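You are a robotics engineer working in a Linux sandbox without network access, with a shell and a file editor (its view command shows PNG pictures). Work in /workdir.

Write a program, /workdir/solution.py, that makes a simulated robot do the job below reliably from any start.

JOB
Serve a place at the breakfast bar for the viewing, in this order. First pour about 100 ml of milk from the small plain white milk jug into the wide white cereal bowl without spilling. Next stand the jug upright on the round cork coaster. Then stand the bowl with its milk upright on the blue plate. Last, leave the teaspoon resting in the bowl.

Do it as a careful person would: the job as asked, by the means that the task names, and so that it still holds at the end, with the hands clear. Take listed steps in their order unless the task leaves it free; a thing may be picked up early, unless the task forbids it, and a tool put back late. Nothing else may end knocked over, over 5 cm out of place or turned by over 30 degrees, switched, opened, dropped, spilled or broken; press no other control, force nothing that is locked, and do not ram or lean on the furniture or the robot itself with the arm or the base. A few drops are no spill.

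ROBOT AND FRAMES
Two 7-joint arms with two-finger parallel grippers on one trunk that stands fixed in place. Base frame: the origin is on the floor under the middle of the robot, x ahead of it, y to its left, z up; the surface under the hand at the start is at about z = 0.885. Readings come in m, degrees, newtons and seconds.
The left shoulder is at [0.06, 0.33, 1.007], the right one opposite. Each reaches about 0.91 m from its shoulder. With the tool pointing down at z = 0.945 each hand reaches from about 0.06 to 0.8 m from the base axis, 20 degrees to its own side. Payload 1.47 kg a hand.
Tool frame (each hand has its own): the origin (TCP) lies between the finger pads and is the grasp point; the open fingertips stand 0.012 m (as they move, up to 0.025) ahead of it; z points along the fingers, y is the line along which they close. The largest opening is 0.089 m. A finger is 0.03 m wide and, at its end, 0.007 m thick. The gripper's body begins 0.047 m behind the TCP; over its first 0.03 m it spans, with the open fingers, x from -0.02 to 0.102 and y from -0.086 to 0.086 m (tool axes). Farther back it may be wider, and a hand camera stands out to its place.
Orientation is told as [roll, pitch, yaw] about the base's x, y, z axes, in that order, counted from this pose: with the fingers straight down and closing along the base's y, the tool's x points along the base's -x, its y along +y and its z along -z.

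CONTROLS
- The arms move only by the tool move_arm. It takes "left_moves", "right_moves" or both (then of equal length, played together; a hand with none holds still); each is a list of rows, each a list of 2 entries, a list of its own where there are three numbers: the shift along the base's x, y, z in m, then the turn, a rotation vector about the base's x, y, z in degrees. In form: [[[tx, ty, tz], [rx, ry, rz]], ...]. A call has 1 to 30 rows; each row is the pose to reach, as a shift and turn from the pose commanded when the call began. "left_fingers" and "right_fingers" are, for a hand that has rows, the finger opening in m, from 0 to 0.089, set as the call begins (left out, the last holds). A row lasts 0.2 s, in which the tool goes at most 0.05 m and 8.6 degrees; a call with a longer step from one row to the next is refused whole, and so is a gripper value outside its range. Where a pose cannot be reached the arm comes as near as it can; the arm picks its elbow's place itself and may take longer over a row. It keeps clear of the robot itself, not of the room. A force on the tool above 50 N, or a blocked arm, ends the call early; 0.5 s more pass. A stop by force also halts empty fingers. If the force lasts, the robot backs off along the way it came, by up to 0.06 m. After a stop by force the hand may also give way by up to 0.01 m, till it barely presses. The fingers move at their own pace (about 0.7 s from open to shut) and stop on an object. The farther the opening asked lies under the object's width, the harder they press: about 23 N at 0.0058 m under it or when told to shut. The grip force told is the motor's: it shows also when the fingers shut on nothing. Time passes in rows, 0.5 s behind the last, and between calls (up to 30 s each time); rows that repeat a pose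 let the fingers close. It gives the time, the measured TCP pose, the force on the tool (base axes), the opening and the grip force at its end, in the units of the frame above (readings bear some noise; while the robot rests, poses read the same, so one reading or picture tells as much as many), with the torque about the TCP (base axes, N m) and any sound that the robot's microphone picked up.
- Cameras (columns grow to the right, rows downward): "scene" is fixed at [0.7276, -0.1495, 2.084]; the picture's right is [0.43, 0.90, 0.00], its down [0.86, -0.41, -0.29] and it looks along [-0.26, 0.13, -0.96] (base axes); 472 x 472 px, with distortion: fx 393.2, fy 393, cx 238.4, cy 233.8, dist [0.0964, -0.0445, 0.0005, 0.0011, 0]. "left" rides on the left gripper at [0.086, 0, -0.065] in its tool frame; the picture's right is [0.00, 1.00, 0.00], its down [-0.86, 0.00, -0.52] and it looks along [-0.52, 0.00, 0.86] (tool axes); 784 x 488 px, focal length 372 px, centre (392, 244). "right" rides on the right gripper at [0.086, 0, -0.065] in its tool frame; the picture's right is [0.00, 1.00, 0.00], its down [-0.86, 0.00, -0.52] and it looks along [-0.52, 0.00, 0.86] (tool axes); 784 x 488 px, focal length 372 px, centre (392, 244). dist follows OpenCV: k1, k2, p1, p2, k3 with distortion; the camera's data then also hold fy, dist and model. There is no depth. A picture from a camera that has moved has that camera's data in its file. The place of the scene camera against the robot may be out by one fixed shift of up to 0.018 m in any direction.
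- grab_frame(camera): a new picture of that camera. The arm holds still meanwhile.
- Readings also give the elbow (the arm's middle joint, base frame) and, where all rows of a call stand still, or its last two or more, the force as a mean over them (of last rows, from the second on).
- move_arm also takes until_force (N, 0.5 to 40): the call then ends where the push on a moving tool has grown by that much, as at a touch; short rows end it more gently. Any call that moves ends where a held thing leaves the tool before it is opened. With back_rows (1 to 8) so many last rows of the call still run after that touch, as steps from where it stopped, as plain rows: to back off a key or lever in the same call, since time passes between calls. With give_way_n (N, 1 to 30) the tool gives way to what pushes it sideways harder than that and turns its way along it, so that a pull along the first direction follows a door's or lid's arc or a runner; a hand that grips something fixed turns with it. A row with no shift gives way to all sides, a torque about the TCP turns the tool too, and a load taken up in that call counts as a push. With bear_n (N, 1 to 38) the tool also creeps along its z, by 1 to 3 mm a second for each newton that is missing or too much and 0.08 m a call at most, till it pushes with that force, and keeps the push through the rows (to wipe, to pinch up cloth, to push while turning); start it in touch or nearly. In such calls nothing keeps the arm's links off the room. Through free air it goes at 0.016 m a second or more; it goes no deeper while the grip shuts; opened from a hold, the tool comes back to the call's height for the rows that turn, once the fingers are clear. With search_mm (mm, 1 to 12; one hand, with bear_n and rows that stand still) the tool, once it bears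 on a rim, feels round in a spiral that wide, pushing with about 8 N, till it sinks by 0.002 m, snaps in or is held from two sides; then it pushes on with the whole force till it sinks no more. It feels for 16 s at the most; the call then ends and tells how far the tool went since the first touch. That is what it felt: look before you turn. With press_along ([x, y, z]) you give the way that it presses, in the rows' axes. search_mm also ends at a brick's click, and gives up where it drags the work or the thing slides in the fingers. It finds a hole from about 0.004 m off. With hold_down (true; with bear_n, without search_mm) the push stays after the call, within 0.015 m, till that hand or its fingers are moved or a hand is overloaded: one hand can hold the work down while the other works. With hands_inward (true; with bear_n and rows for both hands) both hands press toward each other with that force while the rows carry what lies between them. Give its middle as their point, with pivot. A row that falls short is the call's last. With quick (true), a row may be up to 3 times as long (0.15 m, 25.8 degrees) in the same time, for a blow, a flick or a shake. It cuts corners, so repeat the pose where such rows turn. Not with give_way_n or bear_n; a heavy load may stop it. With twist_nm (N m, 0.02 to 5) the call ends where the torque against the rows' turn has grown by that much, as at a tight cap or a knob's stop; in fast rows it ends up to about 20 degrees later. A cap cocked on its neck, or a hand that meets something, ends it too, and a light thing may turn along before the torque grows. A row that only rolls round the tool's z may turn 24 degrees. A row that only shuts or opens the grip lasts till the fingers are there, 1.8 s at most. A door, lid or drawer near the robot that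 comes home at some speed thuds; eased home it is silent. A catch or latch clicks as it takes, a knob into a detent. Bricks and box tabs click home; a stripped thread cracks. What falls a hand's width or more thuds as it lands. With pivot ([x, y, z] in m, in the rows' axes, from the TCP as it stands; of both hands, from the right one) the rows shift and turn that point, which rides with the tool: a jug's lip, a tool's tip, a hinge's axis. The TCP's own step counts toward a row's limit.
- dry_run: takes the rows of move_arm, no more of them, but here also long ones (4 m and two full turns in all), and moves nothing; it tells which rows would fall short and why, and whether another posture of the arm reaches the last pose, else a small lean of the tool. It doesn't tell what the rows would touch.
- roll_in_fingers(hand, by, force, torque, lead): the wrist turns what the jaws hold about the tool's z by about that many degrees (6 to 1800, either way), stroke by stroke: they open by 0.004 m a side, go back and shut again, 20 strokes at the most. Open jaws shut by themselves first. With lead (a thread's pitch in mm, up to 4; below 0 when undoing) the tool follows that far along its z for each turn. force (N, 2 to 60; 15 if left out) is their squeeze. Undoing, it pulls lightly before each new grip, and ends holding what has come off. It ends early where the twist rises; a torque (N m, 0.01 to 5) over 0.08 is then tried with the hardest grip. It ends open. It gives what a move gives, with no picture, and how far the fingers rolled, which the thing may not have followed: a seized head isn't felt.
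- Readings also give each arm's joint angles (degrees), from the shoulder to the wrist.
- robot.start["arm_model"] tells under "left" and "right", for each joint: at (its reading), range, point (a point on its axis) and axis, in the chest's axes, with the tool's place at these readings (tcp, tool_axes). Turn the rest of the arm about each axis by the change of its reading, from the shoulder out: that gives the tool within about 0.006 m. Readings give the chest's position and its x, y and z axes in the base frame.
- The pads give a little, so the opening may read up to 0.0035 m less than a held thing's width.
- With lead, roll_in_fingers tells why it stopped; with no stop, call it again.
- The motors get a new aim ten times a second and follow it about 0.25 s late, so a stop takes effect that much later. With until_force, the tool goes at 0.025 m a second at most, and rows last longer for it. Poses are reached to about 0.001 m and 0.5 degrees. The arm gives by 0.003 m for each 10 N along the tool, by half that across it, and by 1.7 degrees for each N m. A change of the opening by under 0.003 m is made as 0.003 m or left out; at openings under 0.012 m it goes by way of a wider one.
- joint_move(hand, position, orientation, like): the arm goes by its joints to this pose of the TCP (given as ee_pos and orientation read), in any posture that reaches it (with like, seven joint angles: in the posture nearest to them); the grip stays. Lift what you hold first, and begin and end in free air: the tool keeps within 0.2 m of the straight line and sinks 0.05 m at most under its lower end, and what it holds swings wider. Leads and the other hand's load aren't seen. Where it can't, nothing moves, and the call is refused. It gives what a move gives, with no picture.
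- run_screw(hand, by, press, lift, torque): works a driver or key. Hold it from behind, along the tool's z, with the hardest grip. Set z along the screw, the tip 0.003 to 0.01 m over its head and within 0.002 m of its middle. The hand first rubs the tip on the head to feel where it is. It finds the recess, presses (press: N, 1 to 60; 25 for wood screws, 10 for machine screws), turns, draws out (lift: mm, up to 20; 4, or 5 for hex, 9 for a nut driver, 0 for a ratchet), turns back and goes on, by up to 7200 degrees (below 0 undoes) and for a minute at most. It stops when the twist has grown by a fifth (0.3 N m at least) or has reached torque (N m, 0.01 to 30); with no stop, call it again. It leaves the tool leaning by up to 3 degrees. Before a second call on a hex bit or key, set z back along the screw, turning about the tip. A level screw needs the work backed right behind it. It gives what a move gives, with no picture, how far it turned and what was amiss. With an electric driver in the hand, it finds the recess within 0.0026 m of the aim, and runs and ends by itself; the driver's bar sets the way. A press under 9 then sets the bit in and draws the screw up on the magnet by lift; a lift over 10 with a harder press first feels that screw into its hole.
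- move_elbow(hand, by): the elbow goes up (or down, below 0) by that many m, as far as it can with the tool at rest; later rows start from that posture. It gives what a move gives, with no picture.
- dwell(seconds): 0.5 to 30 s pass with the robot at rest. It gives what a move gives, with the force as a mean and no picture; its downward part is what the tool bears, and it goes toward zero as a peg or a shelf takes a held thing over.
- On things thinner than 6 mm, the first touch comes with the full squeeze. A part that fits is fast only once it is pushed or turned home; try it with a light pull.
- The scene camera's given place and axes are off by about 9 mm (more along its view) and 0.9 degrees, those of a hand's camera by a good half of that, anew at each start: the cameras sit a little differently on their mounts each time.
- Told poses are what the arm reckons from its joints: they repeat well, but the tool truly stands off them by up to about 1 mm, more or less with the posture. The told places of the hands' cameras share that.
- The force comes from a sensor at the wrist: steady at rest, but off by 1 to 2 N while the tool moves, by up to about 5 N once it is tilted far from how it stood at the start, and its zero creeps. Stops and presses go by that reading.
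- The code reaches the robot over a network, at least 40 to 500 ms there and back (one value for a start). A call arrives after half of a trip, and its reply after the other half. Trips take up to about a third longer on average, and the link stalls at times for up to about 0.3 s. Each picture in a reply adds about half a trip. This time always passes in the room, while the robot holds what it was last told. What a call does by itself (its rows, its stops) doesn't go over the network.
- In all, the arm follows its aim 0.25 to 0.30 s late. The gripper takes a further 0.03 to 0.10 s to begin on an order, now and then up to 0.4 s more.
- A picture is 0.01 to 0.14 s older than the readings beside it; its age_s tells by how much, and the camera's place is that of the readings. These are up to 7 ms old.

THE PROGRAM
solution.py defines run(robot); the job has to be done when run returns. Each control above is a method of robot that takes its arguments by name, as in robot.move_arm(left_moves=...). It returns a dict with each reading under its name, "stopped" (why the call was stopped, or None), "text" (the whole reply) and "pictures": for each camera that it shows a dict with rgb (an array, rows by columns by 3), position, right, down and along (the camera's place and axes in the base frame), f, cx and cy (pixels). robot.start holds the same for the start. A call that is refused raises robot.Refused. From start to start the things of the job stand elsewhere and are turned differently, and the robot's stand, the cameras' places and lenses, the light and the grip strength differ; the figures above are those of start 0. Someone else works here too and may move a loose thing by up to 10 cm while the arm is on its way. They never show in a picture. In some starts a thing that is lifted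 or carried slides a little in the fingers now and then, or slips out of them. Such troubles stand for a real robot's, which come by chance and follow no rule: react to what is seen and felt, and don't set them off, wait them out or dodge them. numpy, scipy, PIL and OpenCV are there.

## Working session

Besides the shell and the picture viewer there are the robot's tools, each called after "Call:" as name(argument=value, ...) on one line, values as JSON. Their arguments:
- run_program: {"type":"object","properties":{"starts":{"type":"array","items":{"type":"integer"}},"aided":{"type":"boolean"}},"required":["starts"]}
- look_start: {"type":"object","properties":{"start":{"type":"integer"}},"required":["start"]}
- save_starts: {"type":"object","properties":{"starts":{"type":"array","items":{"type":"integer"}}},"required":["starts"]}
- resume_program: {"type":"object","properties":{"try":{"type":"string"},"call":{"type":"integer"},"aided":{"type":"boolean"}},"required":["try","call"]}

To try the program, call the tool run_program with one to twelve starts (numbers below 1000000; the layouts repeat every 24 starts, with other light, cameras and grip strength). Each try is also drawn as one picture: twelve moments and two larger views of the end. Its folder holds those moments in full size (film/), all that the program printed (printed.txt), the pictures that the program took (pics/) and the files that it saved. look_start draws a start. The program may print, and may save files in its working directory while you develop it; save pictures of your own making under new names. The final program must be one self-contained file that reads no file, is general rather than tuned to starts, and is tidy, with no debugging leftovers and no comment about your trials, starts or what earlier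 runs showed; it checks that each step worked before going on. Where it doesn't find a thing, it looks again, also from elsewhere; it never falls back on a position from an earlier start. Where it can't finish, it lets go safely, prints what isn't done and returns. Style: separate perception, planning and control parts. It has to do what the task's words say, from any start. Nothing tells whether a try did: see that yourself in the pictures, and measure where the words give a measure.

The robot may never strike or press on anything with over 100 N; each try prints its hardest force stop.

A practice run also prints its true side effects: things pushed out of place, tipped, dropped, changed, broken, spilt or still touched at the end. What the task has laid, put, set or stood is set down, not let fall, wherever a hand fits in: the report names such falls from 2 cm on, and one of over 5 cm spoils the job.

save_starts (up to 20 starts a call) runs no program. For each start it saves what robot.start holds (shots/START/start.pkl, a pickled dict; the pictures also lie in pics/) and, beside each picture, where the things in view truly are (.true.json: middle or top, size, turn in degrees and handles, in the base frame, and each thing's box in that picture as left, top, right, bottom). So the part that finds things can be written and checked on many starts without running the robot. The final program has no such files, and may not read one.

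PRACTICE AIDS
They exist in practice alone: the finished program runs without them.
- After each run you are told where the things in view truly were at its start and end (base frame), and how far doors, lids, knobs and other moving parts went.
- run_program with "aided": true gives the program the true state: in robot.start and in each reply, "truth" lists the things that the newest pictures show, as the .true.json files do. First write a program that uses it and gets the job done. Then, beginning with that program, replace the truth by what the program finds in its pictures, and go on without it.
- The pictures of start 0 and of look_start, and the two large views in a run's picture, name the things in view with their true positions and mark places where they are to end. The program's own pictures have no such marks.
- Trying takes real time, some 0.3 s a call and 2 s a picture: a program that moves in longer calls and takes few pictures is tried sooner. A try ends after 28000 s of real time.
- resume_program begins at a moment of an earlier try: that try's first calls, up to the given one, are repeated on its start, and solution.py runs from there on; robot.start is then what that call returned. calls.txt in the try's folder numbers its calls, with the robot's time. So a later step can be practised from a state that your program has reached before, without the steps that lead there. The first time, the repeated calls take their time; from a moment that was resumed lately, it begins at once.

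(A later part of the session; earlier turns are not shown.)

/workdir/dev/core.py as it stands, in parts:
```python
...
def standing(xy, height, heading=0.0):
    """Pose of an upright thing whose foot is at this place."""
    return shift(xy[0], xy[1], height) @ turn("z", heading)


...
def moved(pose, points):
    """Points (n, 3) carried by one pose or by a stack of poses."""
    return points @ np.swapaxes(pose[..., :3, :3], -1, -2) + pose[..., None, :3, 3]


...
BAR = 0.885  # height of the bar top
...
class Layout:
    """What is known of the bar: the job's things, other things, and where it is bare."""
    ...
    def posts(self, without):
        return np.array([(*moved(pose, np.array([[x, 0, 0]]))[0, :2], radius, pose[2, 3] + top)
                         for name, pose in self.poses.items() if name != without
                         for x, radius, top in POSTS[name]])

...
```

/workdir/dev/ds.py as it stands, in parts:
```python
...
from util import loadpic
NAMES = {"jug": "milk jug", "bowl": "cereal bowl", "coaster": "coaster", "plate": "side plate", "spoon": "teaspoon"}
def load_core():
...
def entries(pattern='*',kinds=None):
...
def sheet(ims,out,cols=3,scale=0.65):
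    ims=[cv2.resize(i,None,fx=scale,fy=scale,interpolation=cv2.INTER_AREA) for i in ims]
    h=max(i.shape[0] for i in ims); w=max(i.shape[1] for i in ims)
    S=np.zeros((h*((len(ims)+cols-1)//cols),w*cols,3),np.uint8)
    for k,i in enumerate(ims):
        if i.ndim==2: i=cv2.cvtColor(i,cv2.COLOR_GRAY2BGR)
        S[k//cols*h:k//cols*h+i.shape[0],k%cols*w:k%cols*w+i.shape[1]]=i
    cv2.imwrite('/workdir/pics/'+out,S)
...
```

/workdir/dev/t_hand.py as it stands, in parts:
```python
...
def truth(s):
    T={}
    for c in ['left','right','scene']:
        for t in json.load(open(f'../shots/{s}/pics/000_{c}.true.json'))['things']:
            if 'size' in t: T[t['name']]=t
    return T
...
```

```bash
cd /workdir; for s in 81 83; do grep -v "s[01]\.[0-9]* d[0-9][0-9][0-9] err" runs/033_start$s/detail.txt | cut -c1-230 | head -$([ $s = 81 ] && echo 9 || echo 52); echo; done; grep -A16 "PLAN spoon" runs/033_start71/detail.txt | cut -c1-200
```

```text
   map 138 459
[10] t=22 PLAN jug left pitch 12 skew -90 cost 12.0 goal (0.2902,-0.3986,0.978) h-30
   STOPPED stopped in row 6 (left hand): the force on the tool passed its limit at 61 N (the readings are from after the stop); the commanded pose is now the measured one
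   [14] FAIL stopped in row 6 (left hand): the force on the tool passed its limit at 61 N (th
Setback: left hand to [0.7  0.18 1.02]: stopped in row 6 (left hand): the force on the tool passed its limit at 61 N (the readings are from after the stop); the commanded pose is now the measured one
[14] t=54 PLAN jug left pitch 12 skew -90 cost 12.0 goal (0.2902,-0.3986,0.978) h-30
   STOPPED stopped in row 6 (left hand): the force on the tool passed its limit at 59 N (the readings are from after the stop); the commanded pose is now the measured one
   [19] FAIL stopped in row 6 (left hand): the force on the tool passed its limit at 59 N (th
Setback: left hand to [0.7  0.18 1.02]: stopped in row 6 (left hand): the force on the tool passed its limit at 59 N (the readings are from after the stop); the commanded pose is now the measured one

   [2] SWING [ 17.   0.   3.  73. -12.  73.  20.] [32.8, 0.2, -12.6, 73.0, -12.1, 72.9, 20.1]
   [7] SWING [ 17.   0.   3.  73. -12.  73.  20.] [8.1, 0.3, 12.3, 73.0, -12.6, 72.9, 20.4]
   map 264 507
[10] t=20 PLAN jug right pitch 43 skew -160 cost 13.0 stop (0.5100,-0.3400,0.885) h180
   [13] pic5 jug:  (0.8012,-0.2308,0.885) h-167 s0.83 d6 err [-0.6 -0.4  0.1] 2
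   [15] pic6 jug:  (0.8007,-0.2298,0.886) h-168 s0.85 d1 err [-1.1  0.5  0.5] 1
   [18] pic7 close jug 0.80 d0.4 true-exp [-1.   0.7 -0.5] -1 tilt 0
   [20] pic8 close jug 0.74 d0.4 true-exp [-1.   0.7 -0.5] -1 tilt 0
   [21] shut gap 0.0620 force 27.5 F [-0.3, 0.1, 0.4] z 0.9844
   [22] way 0.33/0.31 s0.7 foot mm [ 8 26 26 26 26 26 26 26 26 26 26  8] [ -2 -27  -1 154  63  19 -78]
   STOPPED stopped in row 9 (right hand): the held thing left the tool; the commanded pose is now the measured one
Setback: stopped in row 9 (right hand): the held thing left the tool; the commanded pose is now the measured one
[28] t=69 PLAN jug right pitch 43 skew 160 cost 12.7 stop (0.5100,-0.3400,0.885) h150
   [32] pic9 jug:  (0.7564,-0.2458,0.885) h-178 s0.75 d50 err [-0.1 -0.2  0.2] -0
[32] t=85 PLAN jug right pitch 43 skew 160 cost 12.6 stop (0.5100,-0.3400,0.885) h150
   [36] pic10 jug:  (0.7560,-0.2447,0.885) h-178 s0.81 d1 err [-0.5  0.9  0.3] 0
   [38] pic11 jug:  (0.7562,-0.2461,0.886) h-177 s0.82 d1 err [-0.3 -0.5  0.6] 1
   [41] pic12 close jug 0.81 d0.9 true-exp [-0.3 -0.5 -0.6] -1 tilt 0
   [43] pic13 close jug 0.68 d0.2 true-exp [-0.3 -0.5 -0.6] -1 tilt 0
   [44] shut gap 0.0620 force 27.4 F [-0.2, 0.6, 0.4] z 0.9847
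   [45] way 0.27/0.26 s0.6 foot mm [26 26 26 26 26 26 26 26 26 26 18  8] [ 10 -17   5 141 -58  50 103]
   STOPPED stopped in row 13 (right hand): the held thing left the tool; the commanded pose is now the measured one
Setback: stopped in row 13 (right hand): the held thing left the tool; the commanded pose is now the measured one
[51] t=127 PLAN jug left pitch 43 skew 160 cost 10.4 stop (0.4500,-0.3800,0.885) h165
   [56] pic14 jug: MISS (0.5826,-0.3073,0.885) h-89 s0.32 d20 err [-19.4   4.2   3.9] -19
   [59] pic15 jug:  (0.5915,-0.3150,0.885) h-73 s0.80 d22 err [-10.5  -3.6   4.1] -3
BOWL to (0.4300,-0.3800,0.885) h0
[59] t=151 PLAN bowl right pitch 70 skew 40 cost 0.3 goal (0.4300,-0.3800,0.905) h15
   [63] pic16 bowl:  (0.3028,-0.4713,0.886) h0 s0.79 d1 err [-1.2 -0.3  1. ] 0
   [65] pic17 bowl:  (0.3027,-0.4718,0.886) h0 s0.76 d1 err [-1.3 -0.8  1.2] 0
   [69] pic18 close bowl 0.68 d0.7 true-exp [ 1.3  0.8 -1.2] 0 tilt 0
   [71] pic19 close bowl 0.59 d1.2 true-exp [ 1.3  0.8 -1.2] 0 tilt 0
   [72] shut gap 0.0120 force 27.6 F [-0.6, 0.9, 0.2] z 0.9479
   [73] way 0.16/0.16 s0.1 foot mm [21 20 20 20 20 20 20 20 20 23 23 20] [-42 -27  10 144  27  64 -10]
   [76] release bowl dz 1.3 gap 0.012
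[80] t=191 PLAN jug left pitch 24 skew 90 cost 6.9 goal (0.4908,-0.3192,0.978) h-135
   REFUSED joint_move it found no way there; nothing moved
   DRY left hand would fall short: row 16 (row 16: the arm would meet the other arm; short by 0.031 m and 2.0 degrees; no clear posture reaches the last pose from here; it does with the tool turned by [-1.0, -11.0, -10.0] degrees 
   [84] FAIL out of reach
   [84] SWING [134.  16. -60.  99. -53.  82. 104.] [-83.6, -23.5, -1.5, 95.4, -1.7, 98.1, 4.6]
Setback: left hand to [ 0.35 -0.12  1.14]: out of reach
[84] t=195 PLAN jug left pitch 24 skew 90 cost 6.9 goal (0.4908,-0.3192,0.978) h-135
   REFUSED joint_move it found no way there; nothing moved
   DRY left hand would fall short: row 16 (row 16: the arm would meet the other arm; short by 0.031 m and 2.0 degrees; no clear posture reaches the last pose from here; it does with the tool turned by [-1.0, -11.0, -10.0] degrees 
   [86] FAIL out of reach
   [86] SWING [134.  16. -60.  99. -53.  82. 104.] [-83.6, -23.5, -1.5, 95.4, -1.7, 98.1, 4.6]
Setback: left hand to [ 0.35 -0.12  1.14]: out of reach
[86] t=195 PLAN jug left pitch 24 skew 90 cost 6.9 goal (0.4908,-0.3192,0.978) h-135
   REFUSED joint_move it found no way there; nothing moved
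   DRY left hand would fall short: row 16 (row 16: the arm would meet the other arm; short by 0.031 m and 2.0 degrees; no clear posture reaches the last pose from here; it does with the tool turned by [-1.0, -11.0, -10.0] degrees 
   [88] FAIL out of reach
   [88] SWING [134.  16. -60.  99. -53.  82. 104.] [-83.6, -23.5, -1.5, 95.4, -1.7, 98.1, 4.6]

[165] t=300 PLAN spoon left pitch 70 skew -136 cost 2.9 goal (0.6621,0.1250,1.017) h120
   [170] pic41 spoon:  (0.7699,0.4737,0.885) h148 s0.69 d20 err [-1.1  0.7  0. ] 0
[170] t=306 PLAN spoon left pitch 70 skew -136 cost 2.9 goal (0.6621,0.1250,1.017) h120
   [176] pic42 spoon:  (0.7700,0.4737,0.885) h148 s0.75 d0 err [-1.   0.7  0. ] 0
   [178] pic43 spoon:  (0.7702,0.4733,0.885) h148 s0.75 d0 err [-0.8  0.3  0. ] 0
   [182] pic44 close spoon 0.88 d0.3 true-exp [-0.9 -0.2  0. ] -0 tilt 0
   [184] pic45 close spoon 0.87 d0.7 true-exp [-0.9 -0.2  0. ] -0 tilt 0
   [186] shut gap 0.0000 force 22.5 F [-0.6, 0.6, 2.3] z 0.9217
[190] t=333 PLAN spoon left pitch 70 skew -136 cost 2.9 goal (0.6621,0.1250,1.017) h120
   [196] pic46 spoon:  (0.7765,0.4886,0.885) h158 s0.63 d17 err [-1.5  0.6  4. ] -3
[196] t=337 PLAN spoon left pitch 70 skew -136 cost 3.0 goal (0.6621,0.1250,1.017) h120
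   [202] pic47 spoon:  (0.7760,0.4880,0.885) h158 s0.71 d1 err [-2. -0.  4.] -3
   [204] pic48 spoon:  (0.7760,0.4878,0.885) h159 s0.76 d0 err [-2.  -0.2  4. ] -2
   [208] pic49 close spoon 0.79 d0.2 true-exp [-1.8 -1.  -4. ] 2 tilt 18
   [210] pic50 close spoon 0.82 d0.8 true-exp [-1.8 -1.  -4. ] 2 tilt 18
   [212] shut gap 0.0000 force 20.5 F [-0.1, 0.0, 1.8] z 0.9219
[216] t=365 PLAN spoon left pitch 70 skew -136 cost 3.0 goal (0.6621,0.1250,1.017) h120
   [222] pic51 spoon:  (0.7798,0.5018,0.885) h163 s0.62 d15 err [-1.2 -0.2  5. ] -2
   [224] pic52 spoon:  (0.7801,0.5019,0.885) h163 s0.64 d0 err [-0.9 -0.1  5. ] -2
   [228] pic53 close spoon 0.72 d0.4 true-exp [-0.9 -0.4 -5. ] 2 tilt 21
   [230] pic54 close spoon 0.77 d0.2 true-exp [-0.9 -0.4 -5. ] 2 tilt 21
   [232] shut gap 0.0028 force 24.5 F [-0.1, 1.0, 2.6] z 0.9225
   [233] way 0.45/0.40 s0.9 foot mm [ 15  15  15  15  15  36  64 102 102 102 108 132] [-23  25  55  87 -28  59 -22]
   STOPPED stopped in row 14 (left hand): the held thing left the tool; the commanded pose is now the measured one
Setback: stopped in row 14 (left hand): the held thing left the tool; the commanded pose is now the measured one
Setback: no way to handle the spoon
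Setback: no way to handle the spoon
Setback: no way to handle the spoon
Setback: no way to handle the spoon
Setback: no way to handle the spoon
Setback: no way to handle the spoon
Setback: no way to handle the spoon
Not done: leave the spoon in the bowl
```

View /workdir/runs/033_start81/film.png

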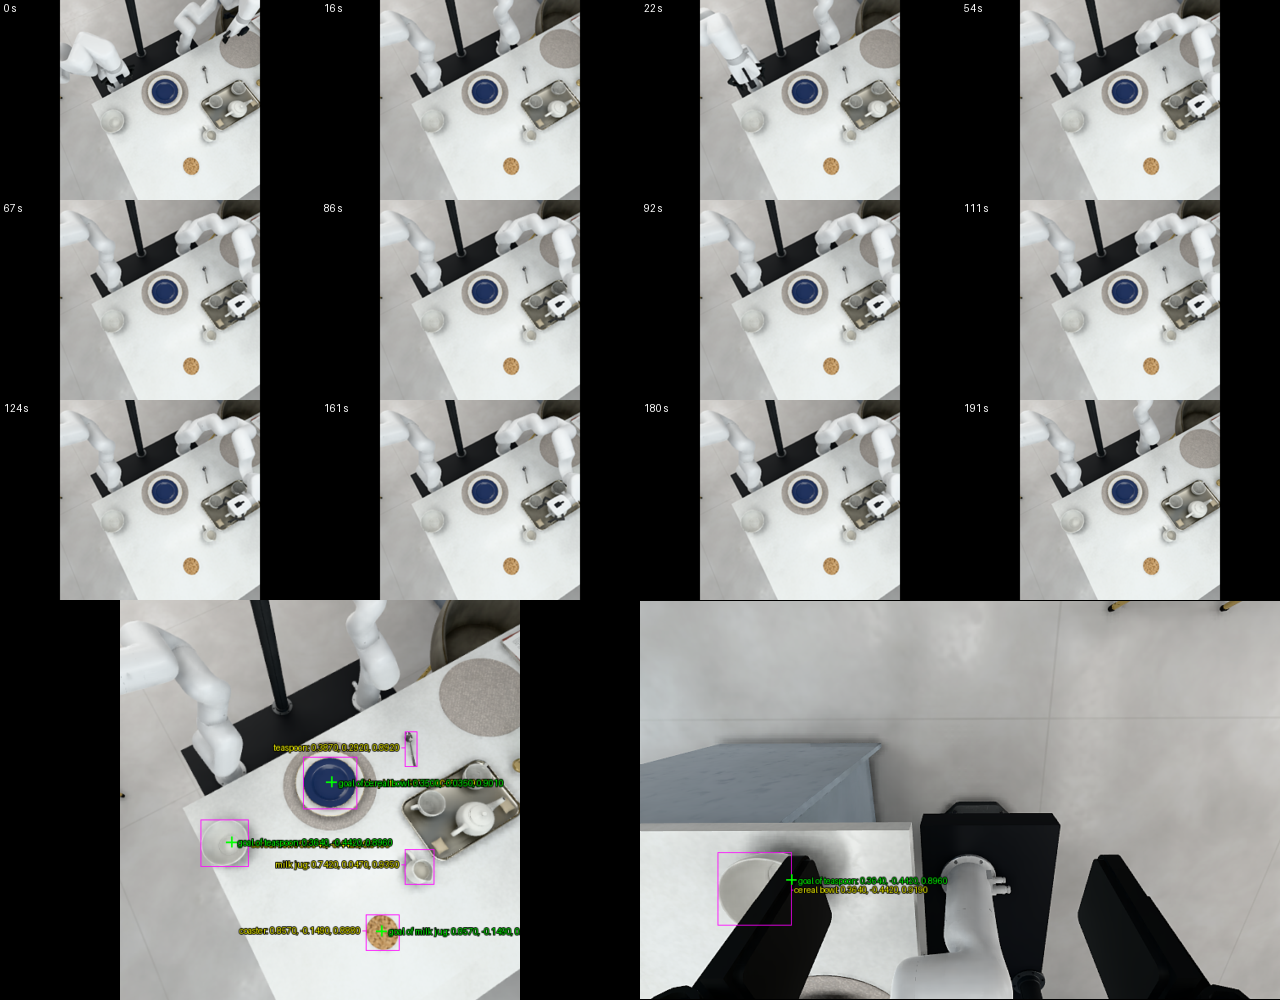

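```bash
cd /workdir/dev; export OMP_NUM_THREADS=1 OPENBLAS_NUM_THREADS=1; cat > t_clut.py <<'E'
from ds import *
from t_hand import truth
ims=[];seen=set()
for e in entries(sys.argv[1],['plan']):
    if e['name'] in seen: continue
    seen.add(e['name']); s=int(e['name'].split('start')[1])%24; T=truth(s)
    im=np.full((300,380,3),255,np.uint8); px=lambda p:(int(240-p[1]*260),int(330-p[0]*260))
    for b in e['bare']: cv2.circle(im,px(b),1,(200,255,200),-1)
    for x,y,r,t in e['clutter']: g=int(220-(t-BAR-.06)/.08*150); cv2.circle(im,px((x,y)),int(r*260),(g,g,255),-1)
    for x,y,r,t in Layout(e['poses'],e['clutter'],e['bare']).posts(None): cv2.circle(im,px((x,y)),int(r*260),(120,120,120),1)
    F=standing(T['side plate']['centre'],0,T['side plate']['yaw']+90)
    cv2.polylines(im,[np.array([px(p) for p in moved(F,np.array([[.31+x,.34+y,0] for x,y in((-.12,-.18),(.12,-.18),(.12,.18),(-.12,.18))]))])],True,(255,0,0),1)
    for x,y,r in ((.245,.235,.042),(.245,.445,.042),(.36,.34,.06),(.29,.58,.02)): cv2.circle(im,px(moved(F,np.array([[x,y,0]]))[0]),int(r*260),(255,0,0),1)
    cv2.putText(im,e['name'],(2,14),0,.5,(0,0,0),1); ims.append(im)
sheet(ims[-16:],'clut.png',4,1)
E
python3 t_clut.py '03[0-3]*'
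```

```text
(no output)
```

View /workdir/pics/clut.png

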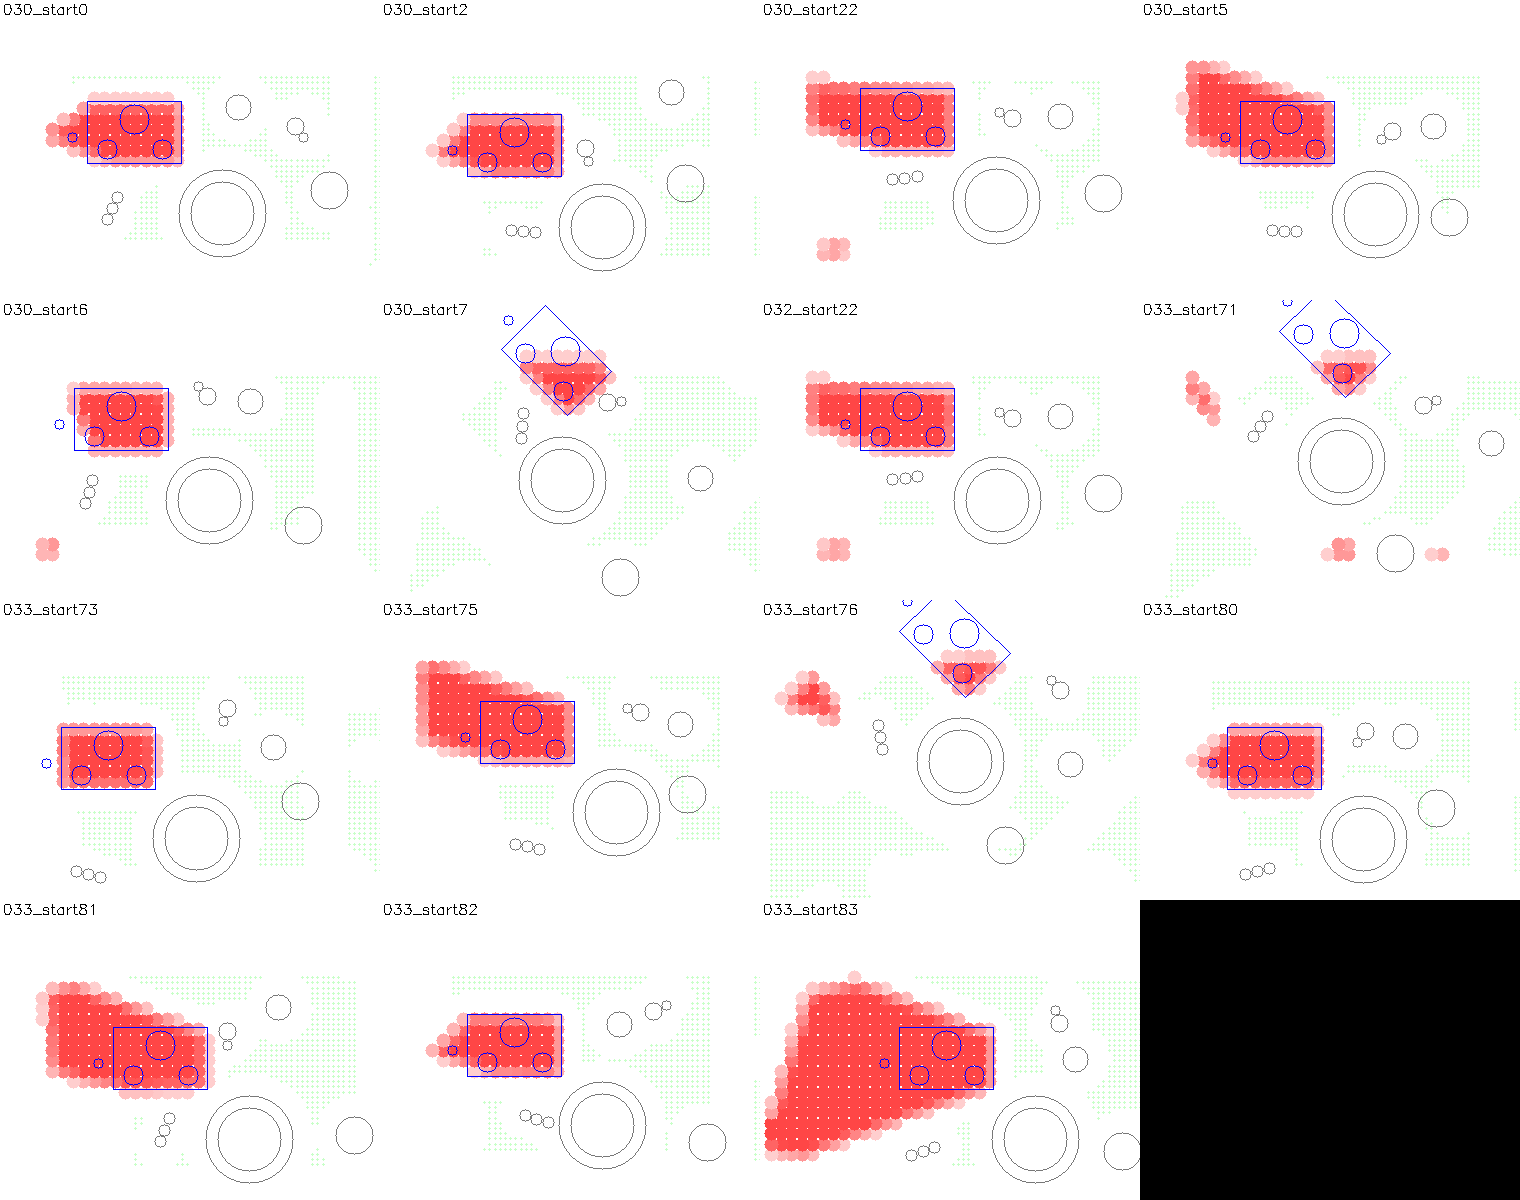

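```bash
cd /workdir/dev && wc -l p*.py w_dev.py && cat p0_head.py
```

```text
  240 p0_head.py
  222 p1_view.py
  235 p2_find.py
  135 p3_plan.py
  408 p4_plan.py
  144 p5_control.py
  448 p6_job.py
  230 w_dev.py
 2062 total
"""Serve a place at the breakfast bar.

Pour 100 ml of milk from the jug into the bowl, stand the jug on the coaster,
stand the bowl on the blue plate and leave the teaspoon resting in the bowl.

Parts: geometry, shapes, perception, planning, control, the job.
Lengths are in metres, angles in degrees; a pose is a 4 x 4 matrix.
"""
import contextlib
import copy
import itertools
from collections import namedtuple

import cv2
import numpy as np
from scipy.spatial.transform import Rotation

# =============================================================================
# Geometry
# =============================================================================

TOOL_DOWN = np.diag([-1.0, 1.0, -1.0])  # tool axes at orientation [0, 0, 0]
inv = np.linalg.inv


def pose_of(position=(0, 0, 0), axes=None):
    pose = np.eye(4)
    pose[:3, 3] = position
    if axes is not None:
        pose[:3, :3] = axes
    return pose


def shift(x=0.0, y=0.0, z=0.0):
    return pose_of((x, y, z))


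def turn(axis, angle):
    return pose_of(axes=Rotation.from_euler(axis, angle, degrees=True).as_matrix())


def about_z(angles):
    return Rotation.from_rotvec(np.outer(angles, (0, 0, 1)), degrees=True)


def standing(xy, height, heading=0.0):
    """Pose of an upright thing whose foot is at this place."""
    return shift(xy[0], xy[1], height) @ turn("z", heading)


def aimed(heading, pitch):
    """Tool pointing along a heading and pitched down, its camera on top."""
    return turn("z", heading) @ turn("y", pitch) @ pose_of(axes=[[0, 0, 1], [0, -1, 0], [1, 0, 0]])


def moved(pose, points):
    """Points (n, 3) carried by one pose or by a stack of poses."""
    return points @ np.swapaxes(pose[..., :3, :3], -1, -2) + pose[..., None, :3, 3]


def wrapped(angle):
    return (angle + 180.0) % 360.0 - 180.0


def bearing(vector):
    return np.degrees(np.arctan2(vector[..., 1], vector[..., 0]))


def heading_of(pose):
    return bearing(pose[..., :3, 0])


def tilt_of(pose):
    return np.degrees(np.arccos(np.clip(pose[2, 2], -1, 1)))


def pitch_of(pose):
    """How far a pose is tipped forward, about its own y."""
    return np.degrees(np.arctan2(-pose[2, 0], pose[2, 2]))


def dip_of(tools):
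    """How far tool poses point down."""
    return -np.degrees(np.arcsin(np.clip(tools[..., 2, 2], -1, 1)))


def upright(pose, height):
    """A pose that is pitched about its own y, set upright at a height."""
    return standing(pose[:2, 3], height, bearing(pose[:3, 1]) - 90)


def distance(a, b):
    return np.linalg.norm(a[:3, 3] - b[:3, 3])


def apart(a, b):
    """Level distance between two poses."""
    return np.linalg.norm(a[:2, 3] - b[:2, 3])


def turned_by(a, b):
    return np.degrees(Rotation.from_matrix(a[:3, :3] @ b[:3, :3].T).magnitude())


def ring(radius, height, count):
    angle = np.linspace(-np.pi, np.pi, count, endpoint=False)
    return np.c_[radius * np.cos(angle), radius * np.sin(angle), np.full(count, height)]


def box(xs, ys, zs):
    return np.array([(x, y, z) for x in xs for y in ys for z in zs], float)


# =============================================================================
# Shapes
#
# A thing's frame has its origin in the middle of its foot, with z up.  The
# jug's x points to its spout, the spoon's x from its handle to its head.
# =============================================================================

BAR = 0.885  # height of the bar top
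WORKPLACE, WORKPLACE_HALF = (0.6, 0.15), 0.75  # the square about all that the arms reach on it
ROBOT_FRONT = 0.27  # nearer than this, the robot's own body shows beside the bar
CLUTTER_HEIGHT = 0.14  # taken for other things on the bar

JUG_HEIGHT, JUG_RIM, JUG_WALL, JUG_SPOUT = 0.1, 0.0303, 0.0028, 0.0078
JUG_HANDLE = np.array([(-0.040, 0.0868), (-0.046, 0.0875), (-0.054, 0.0862), (-0.062, 0.082),
                       (-0.0676, 0.075), (-0.0706, 0.0655), (-0.070, 0.0577)])  # its middle: x, z
JUG_HANDLE_RADIUS, JUG_HANDLE_BREADTH = 0.0041, (0, 0.0017, 0)
JUG_TILTS = (20, 30, 40, 50, 60, 70, 75, 80, 90, 95)
JUG_HOLDS = (215, 201, 180, 146, 96, 45, 25, 10, 0, -20)  # ml that stay in it at these tilts
BOWL_LEVELS = (0.008, 0.011, 0.017, 0.023, 0.028, 0.036, 0.05)
BOWL_RADII = (0.029, 0.0345, 0.0415, 0.047, 0.051, 0.0565, 0.064)  # inside, at these levels
BOWL_HOLDS = (0, 8, 31, 62, 94, 156, 291)  # ml up to these levels
BOWL_HEIGHT, BOWL_RIM, BOWL_WALL = 0.068, 0.0743, 0.002
COASTER_HEIGHT, COASTER_RIM = 0.006, 0.05
PLATE_HEIGHT, PLATE_RIM, PLATE_WELL = 0.0225, 0.0922, 0.013  # it lies on a larger plate
MAT_RIM = 0.17  # the place mat under the plates
SPOON_HEIGHT = 0.008

# Edges to look for: points on a line, its direction there, how far to its right
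# the edge shows (for a rounded rim or handle), by which vector a flattened handle
# is broader than that, and the sign of the change in brightness from left to
# right (0 where that isn't known).  The right of a ring is its outside.
Outline = namedtuple("Outline", "points tangents sides breadths signs")


def outline(points, side=0.0, sign=0, breadth=(0.0, 0.0, 0.0)):
    step, count = np.gradient(points, axis=0), len(points)
    return Outline(points, step / np.linalg.norm(step, axis=1, keepdims=True),
                   np.full(count, side), np.tile(breadth, (count, 1)), np.full(count, sign))


def joined(*outlines):
    return Outline(*(np.concatenate(parts) for parts in zip(*outlines)))


def carried(pose, shape):
    return shape._replace(points=moved(pose, shape.points), tangents=shape.tangents @ pose[:3, :3].T,
                          breadths=shape.breadths @ pose[:3, :3].T)


def jug_rim(inset, count):
    angle = np.linspace(-180, 180, count, endpoint=False)
    radius = JUG_RIM - inset + JUG_SPOUT * np.exp(-np.abs(angle / 21) ** 1.7)
    return ring(radius, JUG_HEIGHT - 0.0006, count)


def jug_outline():
    along = np.linspace(0, len(JUG_HANDLE) - 1, 14)
    x, z = (np.interp(along, np.arange(len(JUG_HANDLE)), column) for column in JUG_HANDLE.T)
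    return joined(outline(jug_rim(JUG_WALL, 72), sign=1),
                  *(outline(np.c_[x, 0 * x, z], side * JUG_HANDLE_RADIUS, breadth=JUG_HANDLE_BREADTH)
                    for side in (-1, 1)))


def bowl_outline():
    rim = ring(BOWL_RIM - BOWL_WALL / 2, BOWL_HEIGHT - 0.0005, 120)
    return joined(outline(rim, -BOWL_WALL, 1), outline(rim[::2], BOWL_WALL / 2))


def spoon_outline():
    x = np.linspace(-0.066, 0.018, 28)
    stem = np.c_[x, 0 * x, np.interp(x, (-0.04, -0.01, 0.018), (0.0052, 0.01, 0.0128))]
    width = np.interp(x, (-0.06, 0.015), (0.0036, 0.0013))
    end = ring(0.0036, 0.0052, 12)[3:10] * (-1, 1, 1) - (0.065, 0, 0)
    head = ring(1, SPOON_HEIGHT, 32)[2:-1] * (0.0226, 0.0141, 1) + (0.0464, 0, 0)
    return joined(outline(stem, width), outline(stem, -width), outline(end), outline(head))


def finger_outline():
    """Edges of the fully open fingers as the hand's camera sees them, in the tool frame."""
    edges = [np.linspace(start, end, 12) / 1000 for start, end in (
        ((10.6, 44.4, 10.8), (-11.8, 44.5, 10.8)), ((-15.5, 45.0, 7.0), (-15.6, 45.0, -12.5)),
        ((14.6, 50.3, 10.8), (14.5, 47.3, 10.8)), ((14.5, 51.8, 1.1), (14.5, 51.7, 8.9)),
        ((14.6, 53.0, -16.5), (14.6, 53.0, -7.4)))]
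    return joined(*(outline(edge * (1, side, 1), sign=side) for edge in edges for side in (1, -1)))


JUG_OUTLINE, BOWL_OUTLINE = jug_outline(), bowl_outline()
SPOON_OUTLINE = spoon_outline()
COASTER_OUTLINE = outline(ring(COASTER_RIM, COASTER_HEIGHT, 72), sign=-1)
PLATE_OUTLINE = outline(ring(PLATE_RIM, PLATE_HEIGHT, 120), sign=1)
FINGER_OUTLINE = finger_outline()

# The things as upright posts, each x, radius and top in the thing's frame.
POSTS = {"jug": [(0.003, 0.038, JUG_HEIGHT), (-0.05, 0.022, 0.091)],
         "bowl": [(0, BOWL_RIM, BOWL_HEIGHT)],
         "coaster": [(0, COASTER_RIM, COASTER_HEIGHT)],
         "plate": [(0, 0.125, 0.028), (0, MAT_RIM, 0.003)],
         "spoon": [(x, 0.025, 0.014) for x in (-0.047, 0, 0.047)]}
LOAD_RADIUS = 0.075  # nothing that is carried is wider

# The gripper's body and its camera as balls, each x, y, z and radius in the tool frame.
HAND_BALLS = np.array([(0, 0.06, -0.065, 0.028), (0, -0.06, -0.065, 0.028), (0, 0, -0.085, 0.04),
                       (0.095, 0, -0.085, 0.025), (-0.045, 0, -0.1, 0.022),
                       (0, 0, -0.15, 0.045), (0, 0, -0.235, 0.05)])
OPEN = 0.089  # widest opening of the fingers
CAMERA, SIGHT = (0.086, 0, -0.065), (-0.44, 0, 0.9)  # its place, and a line from there past the fingers
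# The arm as balls, each with its way from the wrist along the axes of the fifth and the sixth
# joint, or from the elbow along that of the fourth, and with its radius.
FOREARM_BALLS = np.array([(0, 0, 0.05), (0, 0.062, 0.044), (0.1, 0.06, 0.035), (0.2, 0, 0.05), (0.3, 0, 0.055)])
ELBOW_BALLS = np.array([(0, 0.06), (0.075, 0.05)])
MAST = (-0.09, 0.0, 0.04, 2.0)  # x, y, radius, top
OWN_COLUMN, PARKED_ARM = (0.07, 1.09), (0.11, 1.45)  # radius and top about a shoulder


# Points whose hull covers a thing.
HULLS = {"jug": np.r_[jug_rim(-0.001, 36), ring(0.036, 0.038, 24), ring(0.027, 0, 24)],
         "bowl": np.r_[ring(0.077, BOWL_HEIGHT, 36), ring(0.068, 0.038, 36), ring(0.045, 0.008, 24)],
         "spoon": box((-0.075, 0.07), (-0.008, 0.008), (0, 0.014))}


def finger_hulls(gap):
    """Points whose hulls cover the two fingers, in the tool frame."""
    tip = np.interp(gap, (0, 0.057, 0.089), (0.025, 0.022, 0.012))
    finger = np.r_[box((-0.016, 0.016), (gap / 2, gap / 2 + 0.009), (tip,)),
                   box((-0.017, 0.017), (gap / 2, gap / 2 + 0.016), (tip - 0.025,)),
                   box((-0.019, 0.019), (gap / 2, gap / 2 + 0.035), (tip - 0.055,))]
    return finger, finger * (1, -1, 1)
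```

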